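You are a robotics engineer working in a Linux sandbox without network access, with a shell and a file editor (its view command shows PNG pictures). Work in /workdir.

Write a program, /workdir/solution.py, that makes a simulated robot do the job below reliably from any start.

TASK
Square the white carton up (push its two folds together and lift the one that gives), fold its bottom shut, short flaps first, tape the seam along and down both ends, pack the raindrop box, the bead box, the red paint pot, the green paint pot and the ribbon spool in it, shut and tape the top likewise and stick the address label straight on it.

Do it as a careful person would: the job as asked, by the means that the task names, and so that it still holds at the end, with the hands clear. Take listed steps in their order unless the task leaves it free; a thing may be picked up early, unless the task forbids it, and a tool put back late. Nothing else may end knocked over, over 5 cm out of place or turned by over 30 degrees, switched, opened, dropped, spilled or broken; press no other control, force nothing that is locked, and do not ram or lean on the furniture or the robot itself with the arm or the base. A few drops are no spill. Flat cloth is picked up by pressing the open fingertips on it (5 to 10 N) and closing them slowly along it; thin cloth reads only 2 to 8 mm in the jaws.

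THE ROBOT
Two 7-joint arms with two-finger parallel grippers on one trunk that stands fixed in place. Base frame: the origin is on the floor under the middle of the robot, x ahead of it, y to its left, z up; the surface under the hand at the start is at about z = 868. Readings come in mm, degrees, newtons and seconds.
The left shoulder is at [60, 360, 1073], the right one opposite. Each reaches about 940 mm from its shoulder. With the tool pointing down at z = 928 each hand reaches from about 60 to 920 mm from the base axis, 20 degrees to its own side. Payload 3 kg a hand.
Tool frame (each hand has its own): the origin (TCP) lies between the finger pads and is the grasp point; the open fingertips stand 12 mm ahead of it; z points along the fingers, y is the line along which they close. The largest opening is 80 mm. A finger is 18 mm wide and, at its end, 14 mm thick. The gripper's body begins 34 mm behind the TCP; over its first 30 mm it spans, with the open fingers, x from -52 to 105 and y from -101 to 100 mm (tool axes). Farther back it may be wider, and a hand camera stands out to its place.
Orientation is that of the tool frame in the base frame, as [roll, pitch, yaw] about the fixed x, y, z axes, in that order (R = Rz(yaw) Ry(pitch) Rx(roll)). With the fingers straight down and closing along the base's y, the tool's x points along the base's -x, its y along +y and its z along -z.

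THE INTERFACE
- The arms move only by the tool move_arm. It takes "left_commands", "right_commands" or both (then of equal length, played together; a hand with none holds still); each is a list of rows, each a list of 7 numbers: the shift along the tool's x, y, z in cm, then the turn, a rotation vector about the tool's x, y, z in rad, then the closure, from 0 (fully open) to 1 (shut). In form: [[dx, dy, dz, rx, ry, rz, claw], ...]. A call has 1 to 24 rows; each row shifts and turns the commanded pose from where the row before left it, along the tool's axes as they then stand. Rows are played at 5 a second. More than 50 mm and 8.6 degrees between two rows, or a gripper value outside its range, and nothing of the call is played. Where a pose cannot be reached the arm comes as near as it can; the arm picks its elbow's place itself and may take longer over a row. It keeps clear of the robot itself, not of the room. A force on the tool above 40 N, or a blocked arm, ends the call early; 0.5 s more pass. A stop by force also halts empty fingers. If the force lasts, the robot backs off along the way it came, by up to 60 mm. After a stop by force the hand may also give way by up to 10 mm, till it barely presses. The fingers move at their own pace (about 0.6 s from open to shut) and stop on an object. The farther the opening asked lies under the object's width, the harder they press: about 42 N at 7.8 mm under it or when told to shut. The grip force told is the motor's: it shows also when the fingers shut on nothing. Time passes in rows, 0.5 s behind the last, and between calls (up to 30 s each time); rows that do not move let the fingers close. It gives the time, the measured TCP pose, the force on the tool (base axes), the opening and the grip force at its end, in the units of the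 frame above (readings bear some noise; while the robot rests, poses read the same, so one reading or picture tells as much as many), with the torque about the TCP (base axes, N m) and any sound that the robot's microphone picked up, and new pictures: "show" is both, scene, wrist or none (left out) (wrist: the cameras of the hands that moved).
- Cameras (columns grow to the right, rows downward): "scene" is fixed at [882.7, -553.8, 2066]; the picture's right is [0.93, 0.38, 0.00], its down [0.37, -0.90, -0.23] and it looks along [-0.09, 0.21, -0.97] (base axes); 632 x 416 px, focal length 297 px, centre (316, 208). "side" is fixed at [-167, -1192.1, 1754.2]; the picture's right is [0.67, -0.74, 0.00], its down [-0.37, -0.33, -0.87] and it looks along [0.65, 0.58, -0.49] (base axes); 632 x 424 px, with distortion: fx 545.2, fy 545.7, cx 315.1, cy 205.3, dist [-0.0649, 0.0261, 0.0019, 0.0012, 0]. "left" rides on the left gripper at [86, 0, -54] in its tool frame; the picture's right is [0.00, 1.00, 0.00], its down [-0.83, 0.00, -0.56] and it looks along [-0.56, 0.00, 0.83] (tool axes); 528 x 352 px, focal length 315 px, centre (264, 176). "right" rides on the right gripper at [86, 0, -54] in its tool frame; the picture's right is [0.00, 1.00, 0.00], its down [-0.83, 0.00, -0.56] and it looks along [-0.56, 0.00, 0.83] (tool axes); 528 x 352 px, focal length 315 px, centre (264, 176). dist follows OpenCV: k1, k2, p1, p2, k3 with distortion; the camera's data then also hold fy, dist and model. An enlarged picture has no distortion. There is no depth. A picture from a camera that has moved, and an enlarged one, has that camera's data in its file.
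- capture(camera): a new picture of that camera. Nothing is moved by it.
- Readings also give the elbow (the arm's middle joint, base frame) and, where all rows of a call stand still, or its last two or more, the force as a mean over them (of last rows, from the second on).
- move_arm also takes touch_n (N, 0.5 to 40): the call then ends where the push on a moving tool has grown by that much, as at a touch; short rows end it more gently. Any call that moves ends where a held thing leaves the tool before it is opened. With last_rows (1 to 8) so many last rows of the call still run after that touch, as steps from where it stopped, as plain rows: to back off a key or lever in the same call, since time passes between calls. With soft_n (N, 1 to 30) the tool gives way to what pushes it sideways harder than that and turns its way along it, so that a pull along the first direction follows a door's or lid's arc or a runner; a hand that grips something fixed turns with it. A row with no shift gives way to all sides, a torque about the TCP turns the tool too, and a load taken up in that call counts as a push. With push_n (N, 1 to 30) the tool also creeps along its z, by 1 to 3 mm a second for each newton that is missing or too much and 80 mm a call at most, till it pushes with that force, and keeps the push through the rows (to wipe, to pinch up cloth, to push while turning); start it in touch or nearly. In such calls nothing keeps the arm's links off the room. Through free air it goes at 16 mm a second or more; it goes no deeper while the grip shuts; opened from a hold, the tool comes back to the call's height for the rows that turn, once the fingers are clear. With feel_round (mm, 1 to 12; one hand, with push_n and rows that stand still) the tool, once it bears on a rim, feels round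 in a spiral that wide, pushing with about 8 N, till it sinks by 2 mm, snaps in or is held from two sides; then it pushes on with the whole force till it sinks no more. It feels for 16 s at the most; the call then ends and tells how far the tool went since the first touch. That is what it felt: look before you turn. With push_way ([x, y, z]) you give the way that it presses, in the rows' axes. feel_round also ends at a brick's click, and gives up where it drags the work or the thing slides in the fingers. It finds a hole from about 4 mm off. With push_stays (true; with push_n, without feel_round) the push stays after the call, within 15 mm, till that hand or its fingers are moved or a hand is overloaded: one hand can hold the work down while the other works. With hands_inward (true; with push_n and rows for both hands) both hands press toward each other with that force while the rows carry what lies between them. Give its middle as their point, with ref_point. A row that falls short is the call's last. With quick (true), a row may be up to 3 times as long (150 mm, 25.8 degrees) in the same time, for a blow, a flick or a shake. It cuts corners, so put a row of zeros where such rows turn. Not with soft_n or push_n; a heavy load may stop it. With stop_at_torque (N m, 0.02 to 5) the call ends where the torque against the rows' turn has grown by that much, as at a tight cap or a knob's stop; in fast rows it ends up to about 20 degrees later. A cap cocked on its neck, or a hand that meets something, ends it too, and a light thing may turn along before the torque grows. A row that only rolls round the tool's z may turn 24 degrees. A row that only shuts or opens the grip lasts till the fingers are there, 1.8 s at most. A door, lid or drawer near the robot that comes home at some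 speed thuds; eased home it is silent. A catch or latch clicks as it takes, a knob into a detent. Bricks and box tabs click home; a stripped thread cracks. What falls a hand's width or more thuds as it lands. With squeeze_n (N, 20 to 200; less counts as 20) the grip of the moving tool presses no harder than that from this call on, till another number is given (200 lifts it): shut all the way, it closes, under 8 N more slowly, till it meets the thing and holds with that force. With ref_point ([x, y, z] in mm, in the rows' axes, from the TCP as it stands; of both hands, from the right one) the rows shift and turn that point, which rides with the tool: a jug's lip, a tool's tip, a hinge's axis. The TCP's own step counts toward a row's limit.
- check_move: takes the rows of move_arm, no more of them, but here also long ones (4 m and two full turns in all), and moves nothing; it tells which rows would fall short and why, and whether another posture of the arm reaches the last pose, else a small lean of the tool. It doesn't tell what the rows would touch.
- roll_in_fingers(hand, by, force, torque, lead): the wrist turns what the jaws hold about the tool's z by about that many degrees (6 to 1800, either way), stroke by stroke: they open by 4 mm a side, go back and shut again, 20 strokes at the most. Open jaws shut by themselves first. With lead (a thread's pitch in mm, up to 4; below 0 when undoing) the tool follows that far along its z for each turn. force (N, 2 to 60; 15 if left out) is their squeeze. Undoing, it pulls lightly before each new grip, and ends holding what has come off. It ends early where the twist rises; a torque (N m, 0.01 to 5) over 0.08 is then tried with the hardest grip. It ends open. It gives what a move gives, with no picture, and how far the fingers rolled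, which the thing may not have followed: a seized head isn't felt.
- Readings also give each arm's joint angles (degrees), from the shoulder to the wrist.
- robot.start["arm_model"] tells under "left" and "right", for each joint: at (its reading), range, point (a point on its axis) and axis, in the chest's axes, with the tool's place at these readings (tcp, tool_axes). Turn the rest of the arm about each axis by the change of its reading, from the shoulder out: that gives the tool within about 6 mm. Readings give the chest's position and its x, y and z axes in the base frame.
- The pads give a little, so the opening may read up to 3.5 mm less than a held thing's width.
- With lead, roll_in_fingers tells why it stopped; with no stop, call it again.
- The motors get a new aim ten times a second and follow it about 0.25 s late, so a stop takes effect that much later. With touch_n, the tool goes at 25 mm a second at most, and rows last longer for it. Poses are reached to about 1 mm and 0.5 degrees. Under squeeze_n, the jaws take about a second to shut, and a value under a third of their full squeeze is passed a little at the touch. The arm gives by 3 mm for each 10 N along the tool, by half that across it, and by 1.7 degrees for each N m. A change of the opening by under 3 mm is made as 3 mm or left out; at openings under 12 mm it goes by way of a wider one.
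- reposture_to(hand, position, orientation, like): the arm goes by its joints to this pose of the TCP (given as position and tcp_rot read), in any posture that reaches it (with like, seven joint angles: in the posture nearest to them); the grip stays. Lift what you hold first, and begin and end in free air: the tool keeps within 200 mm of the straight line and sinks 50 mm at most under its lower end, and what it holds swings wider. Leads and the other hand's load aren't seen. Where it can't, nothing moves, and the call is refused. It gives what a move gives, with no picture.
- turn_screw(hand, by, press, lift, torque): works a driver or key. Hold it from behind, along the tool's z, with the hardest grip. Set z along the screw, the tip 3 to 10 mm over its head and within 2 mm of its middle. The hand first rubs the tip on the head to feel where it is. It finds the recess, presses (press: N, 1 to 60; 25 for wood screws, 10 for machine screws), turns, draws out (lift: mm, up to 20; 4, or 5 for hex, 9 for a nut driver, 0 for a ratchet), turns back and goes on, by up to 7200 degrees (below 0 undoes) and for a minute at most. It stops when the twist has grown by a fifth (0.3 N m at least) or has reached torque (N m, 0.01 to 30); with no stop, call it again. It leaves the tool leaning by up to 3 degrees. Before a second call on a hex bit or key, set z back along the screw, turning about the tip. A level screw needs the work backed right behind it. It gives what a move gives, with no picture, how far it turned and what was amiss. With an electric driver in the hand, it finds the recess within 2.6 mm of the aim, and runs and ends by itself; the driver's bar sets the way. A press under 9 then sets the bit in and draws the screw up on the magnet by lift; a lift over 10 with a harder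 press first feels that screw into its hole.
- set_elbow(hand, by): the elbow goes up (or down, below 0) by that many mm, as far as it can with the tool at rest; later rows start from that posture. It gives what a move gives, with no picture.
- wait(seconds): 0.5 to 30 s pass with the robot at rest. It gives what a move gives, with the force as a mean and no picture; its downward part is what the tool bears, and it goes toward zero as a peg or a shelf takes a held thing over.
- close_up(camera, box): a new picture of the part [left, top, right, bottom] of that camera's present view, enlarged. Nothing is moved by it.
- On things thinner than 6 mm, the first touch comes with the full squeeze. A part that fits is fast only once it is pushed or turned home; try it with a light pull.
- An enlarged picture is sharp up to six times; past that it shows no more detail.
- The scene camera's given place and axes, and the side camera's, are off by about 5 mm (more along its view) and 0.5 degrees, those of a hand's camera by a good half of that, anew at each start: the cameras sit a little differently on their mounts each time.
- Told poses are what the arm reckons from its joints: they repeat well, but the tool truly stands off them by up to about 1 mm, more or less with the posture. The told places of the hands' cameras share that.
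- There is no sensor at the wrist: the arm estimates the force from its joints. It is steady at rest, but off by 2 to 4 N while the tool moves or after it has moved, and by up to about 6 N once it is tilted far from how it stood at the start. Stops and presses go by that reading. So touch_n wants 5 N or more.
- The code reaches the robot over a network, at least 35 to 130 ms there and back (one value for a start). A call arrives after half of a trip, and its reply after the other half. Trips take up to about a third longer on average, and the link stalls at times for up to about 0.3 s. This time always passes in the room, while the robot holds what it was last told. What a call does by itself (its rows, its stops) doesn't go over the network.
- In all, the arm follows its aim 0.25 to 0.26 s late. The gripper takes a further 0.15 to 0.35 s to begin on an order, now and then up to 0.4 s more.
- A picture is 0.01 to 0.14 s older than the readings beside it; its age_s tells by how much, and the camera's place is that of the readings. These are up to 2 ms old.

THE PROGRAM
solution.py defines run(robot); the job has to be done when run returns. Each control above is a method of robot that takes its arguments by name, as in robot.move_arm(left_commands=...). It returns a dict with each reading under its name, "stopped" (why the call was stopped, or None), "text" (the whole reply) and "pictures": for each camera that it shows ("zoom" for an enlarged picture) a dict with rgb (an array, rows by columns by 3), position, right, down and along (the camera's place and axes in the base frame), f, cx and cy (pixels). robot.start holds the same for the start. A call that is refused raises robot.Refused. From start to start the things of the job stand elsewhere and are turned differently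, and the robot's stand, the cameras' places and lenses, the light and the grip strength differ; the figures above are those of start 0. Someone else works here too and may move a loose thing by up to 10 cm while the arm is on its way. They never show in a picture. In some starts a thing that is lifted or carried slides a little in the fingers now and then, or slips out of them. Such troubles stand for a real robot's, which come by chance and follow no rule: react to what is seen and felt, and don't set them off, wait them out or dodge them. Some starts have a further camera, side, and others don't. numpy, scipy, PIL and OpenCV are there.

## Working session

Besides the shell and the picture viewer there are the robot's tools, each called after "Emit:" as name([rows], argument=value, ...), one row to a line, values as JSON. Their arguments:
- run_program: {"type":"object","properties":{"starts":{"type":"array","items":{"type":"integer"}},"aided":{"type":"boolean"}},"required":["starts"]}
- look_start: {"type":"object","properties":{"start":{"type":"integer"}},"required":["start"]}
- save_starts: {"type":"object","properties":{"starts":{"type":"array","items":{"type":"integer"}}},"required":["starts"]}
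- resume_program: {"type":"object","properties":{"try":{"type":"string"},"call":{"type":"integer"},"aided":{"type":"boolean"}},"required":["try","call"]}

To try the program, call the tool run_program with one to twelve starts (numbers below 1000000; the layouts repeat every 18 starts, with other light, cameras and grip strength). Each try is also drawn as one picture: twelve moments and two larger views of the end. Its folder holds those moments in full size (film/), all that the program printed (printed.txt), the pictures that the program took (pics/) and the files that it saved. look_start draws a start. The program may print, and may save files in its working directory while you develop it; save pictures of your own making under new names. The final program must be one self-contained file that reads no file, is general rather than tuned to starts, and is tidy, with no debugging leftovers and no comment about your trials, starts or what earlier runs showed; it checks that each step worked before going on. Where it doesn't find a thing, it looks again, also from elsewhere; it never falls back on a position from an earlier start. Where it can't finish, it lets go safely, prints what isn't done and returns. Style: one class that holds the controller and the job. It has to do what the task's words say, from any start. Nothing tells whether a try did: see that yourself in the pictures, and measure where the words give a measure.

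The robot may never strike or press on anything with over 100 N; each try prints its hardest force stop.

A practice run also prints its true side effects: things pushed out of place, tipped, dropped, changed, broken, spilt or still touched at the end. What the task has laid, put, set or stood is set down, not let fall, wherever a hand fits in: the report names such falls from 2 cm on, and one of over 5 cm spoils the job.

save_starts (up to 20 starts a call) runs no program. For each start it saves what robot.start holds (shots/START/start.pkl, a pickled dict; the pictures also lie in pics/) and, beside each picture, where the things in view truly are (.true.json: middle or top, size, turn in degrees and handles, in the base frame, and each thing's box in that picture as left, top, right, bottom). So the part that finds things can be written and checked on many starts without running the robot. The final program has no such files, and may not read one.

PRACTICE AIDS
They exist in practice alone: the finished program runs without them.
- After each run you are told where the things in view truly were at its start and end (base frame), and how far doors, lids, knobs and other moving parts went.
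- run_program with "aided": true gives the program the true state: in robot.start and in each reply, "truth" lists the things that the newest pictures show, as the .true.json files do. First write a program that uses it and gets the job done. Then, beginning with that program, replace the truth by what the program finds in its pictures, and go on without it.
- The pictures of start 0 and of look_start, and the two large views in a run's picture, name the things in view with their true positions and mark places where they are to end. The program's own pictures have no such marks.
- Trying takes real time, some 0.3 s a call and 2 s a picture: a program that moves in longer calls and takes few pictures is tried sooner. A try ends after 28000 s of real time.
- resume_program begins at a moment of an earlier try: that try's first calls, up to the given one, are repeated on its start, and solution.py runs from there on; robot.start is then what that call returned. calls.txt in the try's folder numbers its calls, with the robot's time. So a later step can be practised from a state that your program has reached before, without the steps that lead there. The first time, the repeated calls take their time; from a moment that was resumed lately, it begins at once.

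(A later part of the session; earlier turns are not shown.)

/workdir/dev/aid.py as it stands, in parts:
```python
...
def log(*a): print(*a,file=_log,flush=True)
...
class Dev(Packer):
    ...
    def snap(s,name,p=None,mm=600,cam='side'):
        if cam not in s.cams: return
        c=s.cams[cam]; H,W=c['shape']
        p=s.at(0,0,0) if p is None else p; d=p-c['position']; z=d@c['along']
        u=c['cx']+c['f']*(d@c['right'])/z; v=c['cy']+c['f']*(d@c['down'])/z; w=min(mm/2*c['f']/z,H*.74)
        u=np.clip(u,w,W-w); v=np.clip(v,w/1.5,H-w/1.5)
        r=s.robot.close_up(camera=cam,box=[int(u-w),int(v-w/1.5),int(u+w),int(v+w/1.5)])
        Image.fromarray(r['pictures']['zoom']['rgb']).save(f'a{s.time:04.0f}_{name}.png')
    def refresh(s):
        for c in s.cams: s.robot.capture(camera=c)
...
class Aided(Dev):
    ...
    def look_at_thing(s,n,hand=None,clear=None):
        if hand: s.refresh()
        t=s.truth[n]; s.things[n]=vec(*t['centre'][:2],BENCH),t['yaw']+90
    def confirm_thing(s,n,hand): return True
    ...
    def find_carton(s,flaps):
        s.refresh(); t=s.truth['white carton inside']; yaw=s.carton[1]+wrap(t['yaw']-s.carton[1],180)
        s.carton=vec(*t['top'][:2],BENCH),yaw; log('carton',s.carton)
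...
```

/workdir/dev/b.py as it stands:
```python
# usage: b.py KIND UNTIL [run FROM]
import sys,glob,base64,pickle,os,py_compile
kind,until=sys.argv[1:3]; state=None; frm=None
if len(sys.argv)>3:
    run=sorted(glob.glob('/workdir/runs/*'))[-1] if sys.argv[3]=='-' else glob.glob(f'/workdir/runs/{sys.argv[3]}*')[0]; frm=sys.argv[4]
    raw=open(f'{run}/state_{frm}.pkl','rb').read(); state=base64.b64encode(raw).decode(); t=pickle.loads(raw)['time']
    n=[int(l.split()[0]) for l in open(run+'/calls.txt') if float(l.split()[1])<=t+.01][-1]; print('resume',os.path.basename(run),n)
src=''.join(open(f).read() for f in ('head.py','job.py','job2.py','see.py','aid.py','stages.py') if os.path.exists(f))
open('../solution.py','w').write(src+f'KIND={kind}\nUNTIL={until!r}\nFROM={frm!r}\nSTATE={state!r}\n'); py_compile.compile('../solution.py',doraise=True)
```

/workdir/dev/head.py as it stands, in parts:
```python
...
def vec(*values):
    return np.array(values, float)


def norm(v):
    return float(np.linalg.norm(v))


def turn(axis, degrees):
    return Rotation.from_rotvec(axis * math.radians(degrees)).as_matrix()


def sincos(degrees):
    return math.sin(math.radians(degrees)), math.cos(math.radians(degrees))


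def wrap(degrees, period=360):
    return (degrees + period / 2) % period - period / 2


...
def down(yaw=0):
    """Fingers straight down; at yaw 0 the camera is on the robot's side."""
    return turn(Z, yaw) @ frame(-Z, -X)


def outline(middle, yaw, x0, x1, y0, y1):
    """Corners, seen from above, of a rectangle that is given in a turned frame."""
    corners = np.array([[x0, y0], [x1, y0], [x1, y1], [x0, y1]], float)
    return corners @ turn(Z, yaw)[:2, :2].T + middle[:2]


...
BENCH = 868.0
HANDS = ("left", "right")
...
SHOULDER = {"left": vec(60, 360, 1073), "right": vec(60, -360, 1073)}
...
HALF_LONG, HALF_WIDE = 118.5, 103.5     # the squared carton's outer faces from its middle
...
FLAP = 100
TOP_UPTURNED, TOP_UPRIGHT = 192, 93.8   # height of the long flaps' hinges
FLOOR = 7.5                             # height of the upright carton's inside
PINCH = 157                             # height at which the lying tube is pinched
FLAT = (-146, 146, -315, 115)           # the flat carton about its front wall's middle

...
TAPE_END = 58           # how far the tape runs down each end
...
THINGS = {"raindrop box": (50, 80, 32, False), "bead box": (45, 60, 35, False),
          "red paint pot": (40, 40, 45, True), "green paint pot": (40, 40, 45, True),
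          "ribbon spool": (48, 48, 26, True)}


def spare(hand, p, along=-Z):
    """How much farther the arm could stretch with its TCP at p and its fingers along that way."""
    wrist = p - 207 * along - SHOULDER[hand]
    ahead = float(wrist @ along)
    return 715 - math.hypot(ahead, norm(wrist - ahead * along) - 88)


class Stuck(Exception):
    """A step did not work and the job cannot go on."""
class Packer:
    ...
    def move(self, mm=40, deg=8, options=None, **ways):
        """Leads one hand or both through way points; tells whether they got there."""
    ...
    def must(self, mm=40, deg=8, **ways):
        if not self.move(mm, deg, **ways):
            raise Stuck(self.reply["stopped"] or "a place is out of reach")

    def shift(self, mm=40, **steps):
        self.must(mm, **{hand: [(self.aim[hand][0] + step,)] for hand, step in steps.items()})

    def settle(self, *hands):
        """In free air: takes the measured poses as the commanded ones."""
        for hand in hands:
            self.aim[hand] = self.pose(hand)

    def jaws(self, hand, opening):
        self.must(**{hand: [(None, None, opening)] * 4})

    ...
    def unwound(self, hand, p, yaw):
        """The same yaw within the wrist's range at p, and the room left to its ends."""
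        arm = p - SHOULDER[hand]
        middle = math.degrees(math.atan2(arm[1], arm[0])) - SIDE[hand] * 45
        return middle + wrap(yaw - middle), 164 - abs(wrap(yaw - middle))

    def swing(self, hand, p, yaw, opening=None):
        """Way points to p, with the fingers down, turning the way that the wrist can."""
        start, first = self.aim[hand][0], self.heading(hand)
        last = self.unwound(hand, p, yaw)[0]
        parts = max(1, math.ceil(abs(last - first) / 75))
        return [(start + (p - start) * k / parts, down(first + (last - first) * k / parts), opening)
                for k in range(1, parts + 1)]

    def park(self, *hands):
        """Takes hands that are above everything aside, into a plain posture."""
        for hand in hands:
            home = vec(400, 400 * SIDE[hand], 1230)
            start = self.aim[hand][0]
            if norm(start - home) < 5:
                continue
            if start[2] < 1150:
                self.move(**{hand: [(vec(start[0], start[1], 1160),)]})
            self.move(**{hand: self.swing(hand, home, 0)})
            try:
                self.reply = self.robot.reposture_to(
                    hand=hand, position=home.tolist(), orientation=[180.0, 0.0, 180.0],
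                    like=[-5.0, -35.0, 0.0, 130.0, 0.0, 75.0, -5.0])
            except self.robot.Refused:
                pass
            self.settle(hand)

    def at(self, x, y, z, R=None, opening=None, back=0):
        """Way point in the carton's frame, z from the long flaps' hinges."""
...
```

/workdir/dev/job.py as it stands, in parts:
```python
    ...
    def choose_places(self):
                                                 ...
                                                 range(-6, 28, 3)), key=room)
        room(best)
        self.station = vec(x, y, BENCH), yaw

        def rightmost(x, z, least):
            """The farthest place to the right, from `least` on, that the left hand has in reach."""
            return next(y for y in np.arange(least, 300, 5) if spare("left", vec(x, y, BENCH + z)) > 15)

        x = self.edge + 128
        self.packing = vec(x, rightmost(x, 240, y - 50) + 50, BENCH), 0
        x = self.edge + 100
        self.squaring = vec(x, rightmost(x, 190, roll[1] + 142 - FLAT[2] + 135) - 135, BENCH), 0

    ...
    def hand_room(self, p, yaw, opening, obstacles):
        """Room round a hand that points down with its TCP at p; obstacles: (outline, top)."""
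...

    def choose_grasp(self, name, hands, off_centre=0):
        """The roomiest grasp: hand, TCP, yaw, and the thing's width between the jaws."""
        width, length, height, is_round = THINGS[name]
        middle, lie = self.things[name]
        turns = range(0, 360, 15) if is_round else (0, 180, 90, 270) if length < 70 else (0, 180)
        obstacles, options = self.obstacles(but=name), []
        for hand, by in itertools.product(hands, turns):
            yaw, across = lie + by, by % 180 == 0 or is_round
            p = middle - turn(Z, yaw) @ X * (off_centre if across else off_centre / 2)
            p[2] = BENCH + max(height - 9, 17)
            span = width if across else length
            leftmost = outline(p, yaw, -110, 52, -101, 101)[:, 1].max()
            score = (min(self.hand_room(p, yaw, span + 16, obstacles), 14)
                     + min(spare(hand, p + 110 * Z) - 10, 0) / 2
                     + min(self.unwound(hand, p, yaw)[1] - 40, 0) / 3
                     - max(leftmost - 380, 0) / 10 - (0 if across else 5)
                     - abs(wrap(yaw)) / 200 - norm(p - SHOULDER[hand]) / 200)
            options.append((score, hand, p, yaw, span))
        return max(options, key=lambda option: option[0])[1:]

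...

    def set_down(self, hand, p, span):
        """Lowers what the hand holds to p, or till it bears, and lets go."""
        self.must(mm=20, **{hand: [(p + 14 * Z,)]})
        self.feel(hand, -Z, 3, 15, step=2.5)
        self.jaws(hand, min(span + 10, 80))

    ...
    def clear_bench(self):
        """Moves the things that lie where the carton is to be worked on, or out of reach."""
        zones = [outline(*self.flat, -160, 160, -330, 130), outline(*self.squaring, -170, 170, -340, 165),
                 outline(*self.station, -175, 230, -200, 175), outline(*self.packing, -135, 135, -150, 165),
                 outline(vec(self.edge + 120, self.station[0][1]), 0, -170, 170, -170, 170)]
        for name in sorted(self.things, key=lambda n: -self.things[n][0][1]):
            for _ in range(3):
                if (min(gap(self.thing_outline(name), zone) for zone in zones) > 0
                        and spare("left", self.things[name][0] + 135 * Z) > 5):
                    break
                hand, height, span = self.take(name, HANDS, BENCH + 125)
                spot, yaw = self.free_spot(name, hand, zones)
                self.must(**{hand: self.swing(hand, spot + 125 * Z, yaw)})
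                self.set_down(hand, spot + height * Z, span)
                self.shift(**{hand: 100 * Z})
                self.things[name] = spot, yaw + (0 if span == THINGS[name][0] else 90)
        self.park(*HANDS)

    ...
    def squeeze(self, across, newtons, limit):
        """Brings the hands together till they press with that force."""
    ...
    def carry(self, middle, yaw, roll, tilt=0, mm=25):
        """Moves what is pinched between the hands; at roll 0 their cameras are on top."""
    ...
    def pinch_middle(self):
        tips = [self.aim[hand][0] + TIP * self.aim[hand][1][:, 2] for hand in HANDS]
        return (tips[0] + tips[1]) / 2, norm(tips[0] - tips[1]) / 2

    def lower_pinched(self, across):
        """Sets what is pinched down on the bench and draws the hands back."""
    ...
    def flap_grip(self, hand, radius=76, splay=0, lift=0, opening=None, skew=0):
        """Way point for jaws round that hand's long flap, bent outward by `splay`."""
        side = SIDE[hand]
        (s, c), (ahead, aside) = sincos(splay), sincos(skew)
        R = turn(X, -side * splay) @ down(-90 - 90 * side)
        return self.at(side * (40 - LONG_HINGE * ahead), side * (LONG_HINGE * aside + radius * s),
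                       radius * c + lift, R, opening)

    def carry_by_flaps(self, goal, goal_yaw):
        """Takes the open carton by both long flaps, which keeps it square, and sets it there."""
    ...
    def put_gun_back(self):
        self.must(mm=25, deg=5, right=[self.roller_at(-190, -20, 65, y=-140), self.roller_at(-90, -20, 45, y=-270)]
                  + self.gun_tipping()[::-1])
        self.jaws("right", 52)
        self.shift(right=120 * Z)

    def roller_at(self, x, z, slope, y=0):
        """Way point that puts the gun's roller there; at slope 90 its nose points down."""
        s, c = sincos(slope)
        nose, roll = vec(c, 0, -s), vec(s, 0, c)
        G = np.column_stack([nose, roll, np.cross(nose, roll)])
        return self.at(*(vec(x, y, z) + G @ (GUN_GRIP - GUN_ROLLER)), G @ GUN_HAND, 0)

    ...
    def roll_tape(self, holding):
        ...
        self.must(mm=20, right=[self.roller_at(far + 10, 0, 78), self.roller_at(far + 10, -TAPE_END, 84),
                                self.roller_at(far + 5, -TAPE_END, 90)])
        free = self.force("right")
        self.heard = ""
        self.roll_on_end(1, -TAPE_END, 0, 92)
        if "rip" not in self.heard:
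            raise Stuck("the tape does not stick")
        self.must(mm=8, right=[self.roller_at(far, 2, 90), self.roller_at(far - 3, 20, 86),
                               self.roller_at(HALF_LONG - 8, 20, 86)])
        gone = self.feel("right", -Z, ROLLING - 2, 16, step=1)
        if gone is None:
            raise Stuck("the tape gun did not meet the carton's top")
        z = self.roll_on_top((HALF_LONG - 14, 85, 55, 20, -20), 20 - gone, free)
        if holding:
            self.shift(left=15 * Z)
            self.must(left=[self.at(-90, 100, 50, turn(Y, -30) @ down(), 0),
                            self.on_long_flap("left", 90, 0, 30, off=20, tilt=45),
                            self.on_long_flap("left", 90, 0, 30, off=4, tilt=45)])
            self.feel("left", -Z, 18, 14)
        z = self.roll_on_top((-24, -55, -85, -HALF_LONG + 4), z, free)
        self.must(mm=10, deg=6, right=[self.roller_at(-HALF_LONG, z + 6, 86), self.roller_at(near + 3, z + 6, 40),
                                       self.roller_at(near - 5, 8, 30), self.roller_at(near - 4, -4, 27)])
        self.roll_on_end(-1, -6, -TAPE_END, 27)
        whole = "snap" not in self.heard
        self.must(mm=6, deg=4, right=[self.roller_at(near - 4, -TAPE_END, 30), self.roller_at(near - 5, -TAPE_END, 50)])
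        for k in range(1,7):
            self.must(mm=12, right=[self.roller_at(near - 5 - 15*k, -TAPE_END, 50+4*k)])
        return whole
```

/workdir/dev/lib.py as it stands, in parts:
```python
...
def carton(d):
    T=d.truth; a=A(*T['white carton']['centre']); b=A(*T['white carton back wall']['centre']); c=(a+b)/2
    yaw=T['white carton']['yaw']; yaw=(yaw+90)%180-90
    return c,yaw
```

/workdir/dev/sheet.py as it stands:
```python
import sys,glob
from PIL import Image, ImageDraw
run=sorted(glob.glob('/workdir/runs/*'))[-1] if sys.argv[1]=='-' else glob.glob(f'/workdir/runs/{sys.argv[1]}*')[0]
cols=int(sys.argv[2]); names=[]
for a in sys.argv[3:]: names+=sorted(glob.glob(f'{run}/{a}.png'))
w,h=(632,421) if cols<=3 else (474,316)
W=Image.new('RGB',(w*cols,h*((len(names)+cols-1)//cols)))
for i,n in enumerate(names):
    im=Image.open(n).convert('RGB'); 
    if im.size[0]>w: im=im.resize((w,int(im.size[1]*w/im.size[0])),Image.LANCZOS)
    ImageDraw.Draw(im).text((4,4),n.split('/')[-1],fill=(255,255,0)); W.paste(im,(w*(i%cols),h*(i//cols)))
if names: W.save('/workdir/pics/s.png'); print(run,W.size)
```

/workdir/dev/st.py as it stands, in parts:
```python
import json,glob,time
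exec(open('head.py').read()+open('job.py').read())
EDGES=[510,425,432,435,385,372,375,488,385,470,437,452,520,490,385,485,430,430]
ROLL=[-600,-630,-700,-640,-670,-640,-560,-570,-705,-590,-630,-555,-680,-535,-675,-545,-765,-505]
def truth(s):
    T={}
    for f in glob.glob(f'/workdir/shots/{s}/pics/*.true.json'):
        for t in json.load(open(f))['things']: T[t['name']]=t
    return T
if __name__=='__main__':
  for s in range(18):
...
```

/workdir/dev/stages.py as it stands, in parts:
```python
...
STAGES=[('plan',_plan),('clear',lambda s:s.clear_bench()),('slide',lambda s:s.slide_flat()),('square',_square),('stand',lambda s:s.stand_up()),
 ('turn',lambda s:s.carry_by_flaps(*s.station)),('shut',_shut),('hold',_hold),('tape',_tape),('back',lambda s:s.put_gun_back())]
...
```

Emit:
resume_program(try="039_start13", call=182, aided=true)

```text
start 13: the program ran to its end; ended at 416 s after 80 calls; force stops 0; side effects: none; picture: runs/050_start13/film.png
truly, at the start (base frame, mm): white carton middle [660.0, -80.0, 870.0], turned -90.0 degrees; raindrop box middle [681.0, 88.0, 884.0], turned 57.0 degrees; white carton inside top [620.0, -80.0, 971.0], turned -90.0 degrees; bead box middle [653.0, 230.0, 885.0], turned -104.0 degrees; red paint pot middle [560.0, 86.0, 890.0], turned 61.0 degrees; green paint pot middle [641.0, 294.0, 890.0], turned 172.0 degrees; ribbon spool middle [526.0, 324.0, 881.0], turned 68.0 degrees; address label middle [808.0, 150.0, 943.0], turned -90.0 degrees; white carton back wall middle [660.0, -280.0, 881.0], turned to 178.0 degrees (shut 90.0, open 0.0); white carton back bottom flap middle [564.0, -280.0, 881.0], turned to 0.0 degrees (shut 90.0, open 0.0); white carton left wall middle [660.0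, -65.0, 877.0], turned to 2.0 degrees (shut 90.0, open 0.0); white carton right wall middle [660.0, -295.0, 873.0], turned to 2.0 degrees (shut 90.0, open 0.0); white carton left bottom flap middle [568.0, -65.0, 877.0], turned to 0.0 degrees (shut 90.0, open 0.0); white carton front bottom flap middle [564.0, -80.0, 870.0], turned to 0.0 degrees (shut 90.0, open 0.0); white carton back top flap middle [756.0, -280.0, 881.0], turned to 0.0 degrees (shut 90.0, open 0.0); white carton left top flap middle [752.0, -65.0, 877.0], turned to 0.0 degrees (shut 90.0, open 0.0)
truly, at the end (base frame, mm): white carton middle [605.0, 16.0, 1014.0], turned -169.0 degrees; raindrop box middle [545.0, 203.0, 884.0], turned 0.0 degrees; white carton inside top [624.0, -84.0, 1054.0], turned -169.0 degrees; bead box middle [653.0, 230.0, 885.0], turned -104.0 degrees; red paint pot middle [754.0, 285.0, 890.0], turned -31.0 degrees; green paint pot middle [641.0, 294.0, 890.0], turned 172.0 degrees; ribbon spool middle [526.0, 324.0, 881.0], turned 68.0 degrees; address label middle [808.0, 150.0, 943.0], turned -90.0 degrees; white carton right wall middle [508.0, -106.0, 1014.0], turned to 89.6 degrees (shut 90.0, open 0.0); white carton right bottom flap middle [558.0, -97.0, 1056.0], turned to 90.0 degrees (shut 90.0, open 0.0); white carton back wall middle [641.0, -185.0, 1014.0], turned to 90.4 degrees (shut 90.0, open 0.0); white carton back bottom flap middle [632.0, -135.0, 1060.0], turned to 90.0 degrees (shut 90.0, open 0.0); white carton right top flap middle [508.0, -106.0, 922.0], turned to -0.0 degrees (shut 90.0, open 0.0); white carton back top flap middle [641.0, -184.0, 918.0], turned to 0.7 degrees (shut 90.0, open 0.0)
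truly, parts that move: white carton back wall turns from 90 (shut) to 0 (open) degrees: 178 at the start, 90.3 to 178 on the way, 90.4 at the end; white carton back bottom flap turns from 90 (shut) to 0 (open) degrees: 0 at the start, 0 to 90.2 on the way, 90 at the end; white carton left wall turns from 90 (shut) to 0 (open) degrees: 2 at the start, 2 to 89.7 on the way, 89.6 at the end; white carton right wall turns from 90 (shut) to 0 (open) degrees: 2 at the start, 2 to 89.7 on the way, 89.6 at the end; white carton left bottom flap turns from 90 (shut) to 0 (open) degrees: 0 at the start, 0 to 90 on the way, 90 at the end; white carton front bottom flap turns from 90 (shut) to 0 (open) degrees: 0 at the start, 0 to 90.2 on the way, 90.2 at the end; white carton back top flap turns from 90 (shut) to 0 (open) degrees: 0 at the start, 0 to 1.3 on the way, 0.7 at the end; white carton left top flap turns from 90 (shut) to 0 (open) degrees: 0 at the start, 0 to 0 on the way, 0 at the end
```

```bash
cd /workdir/dev; ./G - tape inspect| sed 's/|.*//' | cut -c1-110; python3 sheet.py - 2 'b_*'
```

```text
== tape t=317.2
321 _tape.roll_tape R[736 -64 1269] F[0 2 -6] w22 
323 _tape.roll_tape R[787 -52 1184] F[-1 2 -5] w22 
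325 roll_tape.roll_on_end R[766 -58 1240] F[4 3 -7] w24 heard=rip 
328 _tape.roll_tape R[749 -61 1265] F[0 1 -5] w22 
334 roll_tape.feel R[750 -61 1259] F[0 2 0] w22 heard=rip 
335 roll_tape.feel R[749 -61 1259] F[0 2 3] w22 
336 roll_tape.roll_on_top R[743 -62 1259] F[0 3 4] w22 
337 roll_tape.roll_on_top R[724 -66 1259] F[0 2 3] w22 heard=rip 
338 roll_tape.roll_on_top R[695 -72 1259] F[1 2 4] w22 heard=rip 
339 roll_tape.roll_on_top R[661 -80 1259] F[1 3 4] w22 heard=rip 
341 roll_tape.roll_on_top R[621 -89 1259] F[3 4 6] w22 heard=rip 
342 _tape.roll_tape L[538 -107 1087] F[1 0 -1] w46 
345 _tape.roll_tape L[610 -9 1079] F[-1 0 3] w0 heard=rip 
352 roll_tape.feel L[610 -9 1077] F[-4 0 21] w0 
352 roll_tape.roll_on_top R[617 -89 1258] F[2 4 1] w22 
354 roll_tape.roll_on_top R[587 -95 1257] F[0 3 5] w22 heard=rip 
355 roll_tape.roll_on_top R[558 -102 1258] F[2 3 5] w22 heard=rip 
356 roll_tape.roll_on_top R[529 -108 1255] F[-1 1 -4] w22 heard=rip 
362 _tape.roll_tape R[349 -147 1172] F[-1 1 -3] w22 heard=rip 
363 _tape.roll_tape R[346 -148 1165] F[-1 3 -5] w22 
365 roll_tape.roll_on_end R[365 -143 1112] F[-6 2 -4] w24 heard=rip 
369 _tape.roll_tape R[400 -137 1161] F[-1 2 -6] w24 
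370 _tape.roll_tape R[396 -137 1167] F[0 2 -6] w23 
370 _tape.roll_tape R[393 -138 1172] F[2 1 -6] w23 
371 _tape.roll_tape R[390 -139 1176] F[0 2 -6] w22 
372 _tape.roll_tape R[388 -140 1181] F[0 2 -6] w22 
373 _tape.roll_tape R[386 -140 1183] F[0 2 -6] w22 
374 _tape.roll_tape R[383 -140 1185] F[0 1 -6] w22 heard=snap 
whole True
== back t=374.0
380 put_gun_back R[547 -437 1004] F[-2 1 -5] w22 
383 put_gun_back R[632 -539 899] F[-1 0 -2] w22 
385 put_gun_back.jaws R[632 -540 898] F[-1 0 0] w52 
386 put_gun_back R[632 -539 1018] F[-1 -1 -1] w52 
/workdir/runs/050_start13 (1264, 421)
```

View /workdir/pics/s.png

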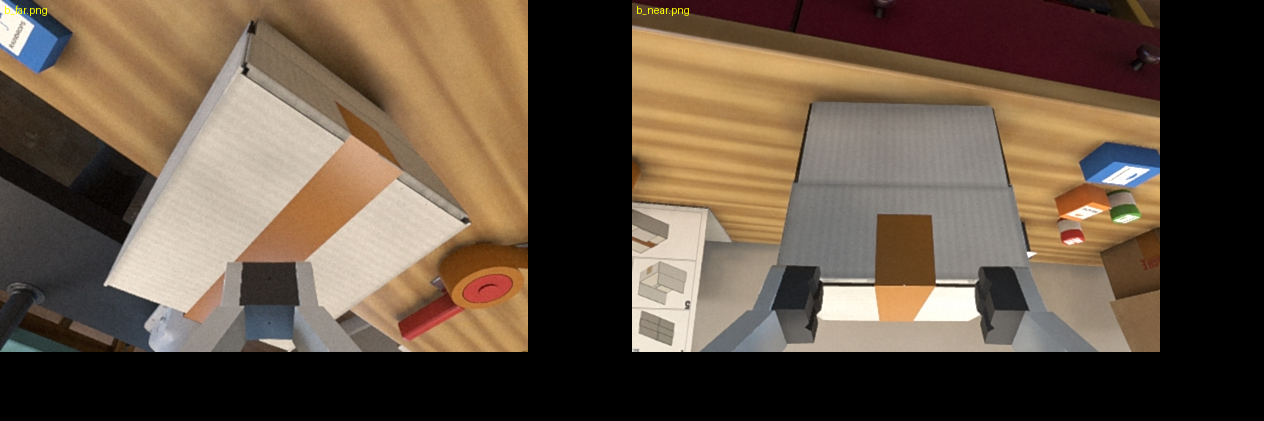

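```bash
cd /workdir/dev
python3 - <<'E'
s=open('job.py').read()
s=s.replace("""        for k in range(1,7):
            self.must(mm=12, right=[self.roller_at(near - 5 - 15*k, -TAPE_END, 50+4*k)])
        return whole
""","""        self.must(mm=20, right=[self.roller_at(near - 105, -TAPE_END + 15, 78)])
        return whole
""")
s=s.replace("self.roller_at(HALF_LONG - 8, 20, 86)])","self.roller_at(HALF_LONG - 11, 20, 86)])").replace("(HALF_LONG - 14, 85,","(HALF_LONG - 16, 85,").replace("-85, -HALF_LONG + 4), z, free)","-85, -HALF_LONG + 10), z, free)")
s=s.replace("[self.roller_at(-190, -20, 65, y=-140), self.roller_at(-90, -20, 45, y=-270)]","[self.roller_at(-200, -20, 70, y=-150), self.roller_at(-90, -20, 45, y=-270)]")
s=s.replace("""        x = self.edge + 128
        self.packing = vec(x, rightmost(x, 240, y - 50) + 50, BENCH), 0""","""        x = self.edge + 112
        self.packing = vec(x, rightmost(x + 43, 245, y), BENCH), 90""")
# grasps
a=s.index("    def choose_grasp("); b=s.index("    def set_down(")
s=s[:a]+'''    def choose_grasp(self, name, hands, packing):
        """The roomiest grasp: hand, TCP, yaw, and the thing's width between the jaws."""
        width, length, height, is_round = THINGS[name]
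        middle, lie = self.things[name]
        first, off_centre = PACKED[name][3:] if packing else (0, 0)
        turns = range(first, 360, 15 if is_round else 180 if packing or length > 70 else 90)
        obstacles, options = self.obstacles(but=name), []
        for hand, by in itertools.product(hands, turns):
            yaw, across = lie + by, by % 180 == 0 or is_round
            p = middle - turn(Z, yaw) @ X * off_centre
            p[2] = BENCH + max(height - 9, 17)
            span = width if across else length
            leftmost = outline(p, yaw, -110, 52, -101, 101)[:, 1].max()
            score = (min(self.hand_room(p, yaw, span + 16, obstacles), 14)
                     + min(spare(hand, p + 110 * Z) - 10, 0) / 2
                     + min(self.unwound(hand, p, yaw)[1] - 40, 0) / 3
                     - max(leftmost - 380, 0) / 10 - (0 if across else 5)
                     - abs(wrap(yaw)) / 200 - norm(p - SHOULDER[hand]) / 200)
            options.append((score, hand, p, yaw, span))
        return max(options, key=lambda option: option[0])[1:]

    def take(self, name, hands, clear, packing=False):
        """Picks a thing up to the height `clear`; tells the hand, the TCP's height on it and its width."""
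        for _ in range(4):
            hand = self.choose_grasp(name, hands, packing)[0]
            self.park(*(other for other in HANDS if other != hand))
            self.look_at_thing(name, hand, clear)
            _, p, yaw, span = self.choose_grasp(name, (hand,), packing)
            above = self.in_reach(hand, vec(p[0], p[1], clear))
            if not self.move(**{hand: self.swing(hand, above, yaw, span + 16) + [(p + 90 * Z,), (p + 60 * Z,)]}):
                continue
            self.settle(hand)
            if self.confirm_thing(name, hand) and self.move(
                    mm=12, options={"touch_n": 14}, **{hand: [(p, down(yaw))]}):
                self.jaws(hand, span - 9)
                self.move(mm=20, **{hand: [(p + 90 * Z,), (above,)]})
                if abs(self.width(hand) - span) < 6:
                    return hand, p[2] - BENCH, span
                self.move(**{hand: [(p + 90 * Z,), (p + 3 * Z,)]})
                self.jaws(hand, 80)
            self.move(**{hand: [(p + 90 * Z,), (above,)]})
            self.settle(hand)
        raise Stuck(f"could not pick up the {name}")

'''+s[b:]
s=s.replace("outline(*self.packing, -135, 135, -150, 165)","outline(*self.packing, -140, 175, -125, 125)")
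open('job.py','w').write(s)
s=open('head.py').read()
s=s.replace('''"ribbon spool": (48, 48, 26, True)}
''','''"ribbon spool": (48, 48, 26, True)}
# The hand fits only into the carton's middle, so the spool rides on the raindrop box.
# name: (TCP in the carton, its yaw, height under the thing, grasp's turn on it, its shift along it)
PACKED = {"raindrop box": ((0, -42), -90, 0, 0, 14), "bead box": ((0, 42), 90, 0, 90, 7),
          "red paint pot": ((24, 9), 45, 0, 0, 0), "green paint pot": ((-24, 9), 135, 0, 0, 0),
          "ribbon spool": ((0, -42), -90, 32, 0, 0)}
''')
s=s.replace('''    def park(self, *hands):''','''    def in_reach(self, hand, p):
        """p, or a point nearer the shoulder that the hand reaches with its fingers down."""
        back = (SHOULDER[hand] - p) * vec(1, 1, 0)
        return next(q for q in (p + back * k for k in np.arange(0, 1, 0.01)) if spare(hand, q) > 8)

    def park(self, *hands):''')
open('head.py','w').write(s)
open('job2.py','w').write('''
    # ------------------------------------------------------ turning and packing

    def turn_over(self):
        """Pinches the carton by its long walls and rolls it onto its taped bottom."""
        self.park(*HANDS)
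        self.find_carton(90)
        middle, yaw = self.carton
        across = turn(Z, yaw) @ Y
        high = vec(min(middle[0], 560), middle[1], BENCH + 265)
        self.pinch_half = HALF_WIDE + 70
        for roll, tilt in ((-90, 0), (-180, -35)):
            self.carry(high, yaw, roll, tilt, mm=40)
        self.pinch_half = HALF_WIDE + 25
        held = middle + (TOP_UPTURNED + 2 - TURN_PINCH) * Z
        self.carry(held + 60 * Z, yaw, -180, -35)
        self.pinch_half = HALF_WIDE + 4
        self.carry(held, yaw, -180, -35)
        if not self.squeeze(across, 10, 16):
            raise Stuck("the carton was not felt between the hands")
        self.pinch_half = self.pinch_middle()[1] - 9 * sincos(35)[0]
        self.carry(held + 40 * Z, yaw, -180, -35, mm=12)
        for roll, tilt in ((-180, -35), (-180, 0), (-90, 0), (0, 0), (0, 40)):
            self.carry(high, yaw, roll, tilt)
        self.carry(middle + (TURN_PINCH + 60) * Z, yaw, 0, 40)
        self.carry(middle + (TURN_PINCH + 8) * Z, yaw, 0, 40, mm=12)
        self.lower_pinched(across)
        self.top = TOP_UPRIGHT
        self.shift(left=40 * across + 140 * Z, right=-40 * across + 140 * Z)
        self.park(*HANDS)

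    def let_go_flaps(self):
        self.must(**{hand: [(None, None, 44)] * 4 + [self.flap_grip(hand, 140)] for hand in HANDS})
        self.park(*HANDS)

    def pack(self, name):
        (x, y), yaw, under = PACKED[name][:3]
        clear = BENCH + TOP_UPRIGHT + FLAP + 50
        self.find_carton(0)
        _, height, span = self.take(name, ("left",), clear, packing=True)
        p = self.at(x, y, FLOOR + under + height - self.top)
        self.must(mm=30, left=self.swing("left", vec(p[0], p[1], clear), self.carton[1] + yaw))
        self.set_down("left", p, span)
        if name == "bead box":
            self.must(mm=12, left=[(self.at(x, 14, FLOOR + height + 2 - self.top),)] + [(None, None, 0)] * 4)
            self.must(mm=6, left=[(self.at(x, 43, FLOOR + height + 2 - self.top),), (self.at(x, 38, FLOOR + height + 2 - self.top),)])
        self.must(mm=25, left=[(vec(*self.aim["left"][0][:2], clear),)])
        del self.things[name]
''')
s=open('head.py').read()
s=s.replace("FLAT = (","TURN_PINCH = 70                         # and the carton, from its bottom, to turn it over\nFLAT = (")
open('head.py','w').write(s)
s=open('stages.py').read()
s+='''
def _pack(s):
    for n in THINGS:
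        s.pack(n); s.refresh(); t=s.truth[n]; log(n,turn(Z,-s.carton[1])@(vec(*t['centre'])-s.carton[0]),t['yaw'],t.get('tilt'))
    s.park('left'); s.snap('packed',None,400,'scene')
def _aside(s): s.carry_by_flaps(*s.packing); s.let_go_flaps()
def _flip(s): s.must(left=[(s.aim['left'][0]+80*Z,)]); s.turn_over(); s.snap('flipped')
D=dict(STAGES); del STAGES[-1]
STAGES+=[('flip',_flip),('aside',_aside),('pack',_pack),('return',D['turn']),('shut2',_shut),('hold2',_hold),('tape2',_tape),('back2',D['back']),('inspect',_inspect)]
'''
open('stages.py','w').write(s)
import pickle,numpy as np
p='/workdir/runs/050_start13/state_inspect.pkl'; st=pickle.load(open(p,'rb')); st['packing']=np.array([602.,-70,868]),90; pickle.dump(st,open('/workdir/runs/050_start13/state_flip.pkl','wb'))
E
python3 st.py | cut -c1-110; python3 b.py Aided pack 050 flip
```

```text
0 510 [ 638. -120.] 3 [ 14  27  54  57 104   5   5   5   5] [622. -70.] [ 610.         -136.74213214] 0.5
1 425 [ 585. -200.] 15 [29 21 63 43 33 21 19 22 40] [ 537. -170.] [ 525.         -166.74213214] 0.5
2 432 [ 584. -200.] 15 [ 21  50  53 112 103  22  20  21  40] [ 544. -160.] [ 532.         -236.74213214] 0.5
3 435 [ 571. -240.] 12 [ 9 65  1 10  8  2 40  7 42] [ 547. -160.] [ 535.         -176.74213214] 0.5
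4 385 [ 553. -240.] 18 [33 35 24 47 29 22 41 27 53] [ 497. -205.] [ 485.         -206.74213214] 0.5
5 372 [ 548. -210.] 21 [38 29 44 50 25 48 39 27 52] [ 484. -210.] [ 472.         -176.74213214] 0.5
6 375 [ 551. -130.] 24 [36 86 40 59 21 95 23 22 42] [ 487. -130.] [475.         -96.74213214] 0.5
7 488 [ 616. -160.] 9 [  5  58 123  11  23  12   7  10  22] [ 600. -100.] [ 588.         -106.74213214] 0.5
8 385 [ 545. -270.] 27 [17 25 27 75 23 18 25 90 77] [ 497. -205.] [ 485.         -241.74213214] 0.5
9 470 [ 606. -190.] 12 [ 9 85 13 10  8  8  8 22 33] [ 582. -120.] [ 570.         -126.74213214] 0.5
10 437 [ 589. -200.] 15 [ 21  57 108  45  33  18  15  26  40] [ 549. -155.] [ 537.         -166.74213214] 0.5
11 452 [ 604. -150.] 12 [ 25  43 103  12  13  31   9  12  26] [ 564. -140.] [552.         -91.74213214] 0.5
12 520 [ 640. -120.] 3 [  6  46  42 137 184   4   3   7   5] [632. -55.] [ 620.         -216.74213214] 0.5
13 490 [ 626. -110.] 6 [ 17  64 133  13  43  24   5   5   8] [602. -95.] [590.         -71.74213214] 0.5
14 385 [ 553. -240.] 21 [30 69 49 58 30 26 33 45 59] [ 497. -205.] [ 485.         -211.74213214] 0.5
15 485 [ 613. -140.] 9 [ 5 37 78  6 18 24 10  5 19] [ 597. -100.] [585.         -81.74213214] 0.5
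16 430 [ 566. -250.] 15 [  5  69  11 131 118   4  35  25  49] [ 542. -165.] [ 530.         -301.74213214] 0.5
17 430 [ 590. -100.] 15 [29 38 93 19  8 70  9  8 22] [ 542. -100.] [530.         -41.74213214] 0.5
resume 050_start13 244
```

```bash
cd /workdir; ls; ls dev; wc -l dev/*.py solution.py
```

```text
__pycache__
dev
pics
runs
shots
solution.py
start0
summ.py
G
L
aid.py
b.py
e1.py
e10.py
e11.py
e12.py
e13.py
e14.py
e15.py
e16.py
e17.py
e18.py
e19.py
e2.py
e3.py
e4.py
e5.py
e6.py
e7.py
e8.py
e9.py
gun.py
gunmeas.py
handview.py
head.py
job.py
job2.py
kin.py
lib.py
maps.py
mk.sh
sheet.py
st.py
stages.py
    93 dev/aid.py
     9 dev/b.py
    12 dev/e1.py
    14 dev/e10.py
    23 dev/e11.py
    15 dev/e12.py
    18 dev/e13.py
    22 dev/e14.py
    21 dev/e15.py
    30 dev/e16.py
    25 dev/e17.py
    24 dev/e18.py
    16 dev/e19.py
    19 dev/e2.py
    11 dev/e3.py
    32 dev/e4.py
     5 dev/e5.py
     8 dev/e6.py
    24 dev/e7.py
     9 dev/e8.py
    20 dev/e9.py
    11 dev/gun.py
    23 dev/gunmeas.py
    15 dev/handview.py
   267 dev/head.py
   486 dev/job.py
    48 dev/job2.py
    56 dev/kin.py
   146 dev/lib.py
    17 dev/maps.py
    12 dev/sheet.py
    13 dev/st.py
    30 dev/stages.py
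   928 solution.py
  2502 total
```

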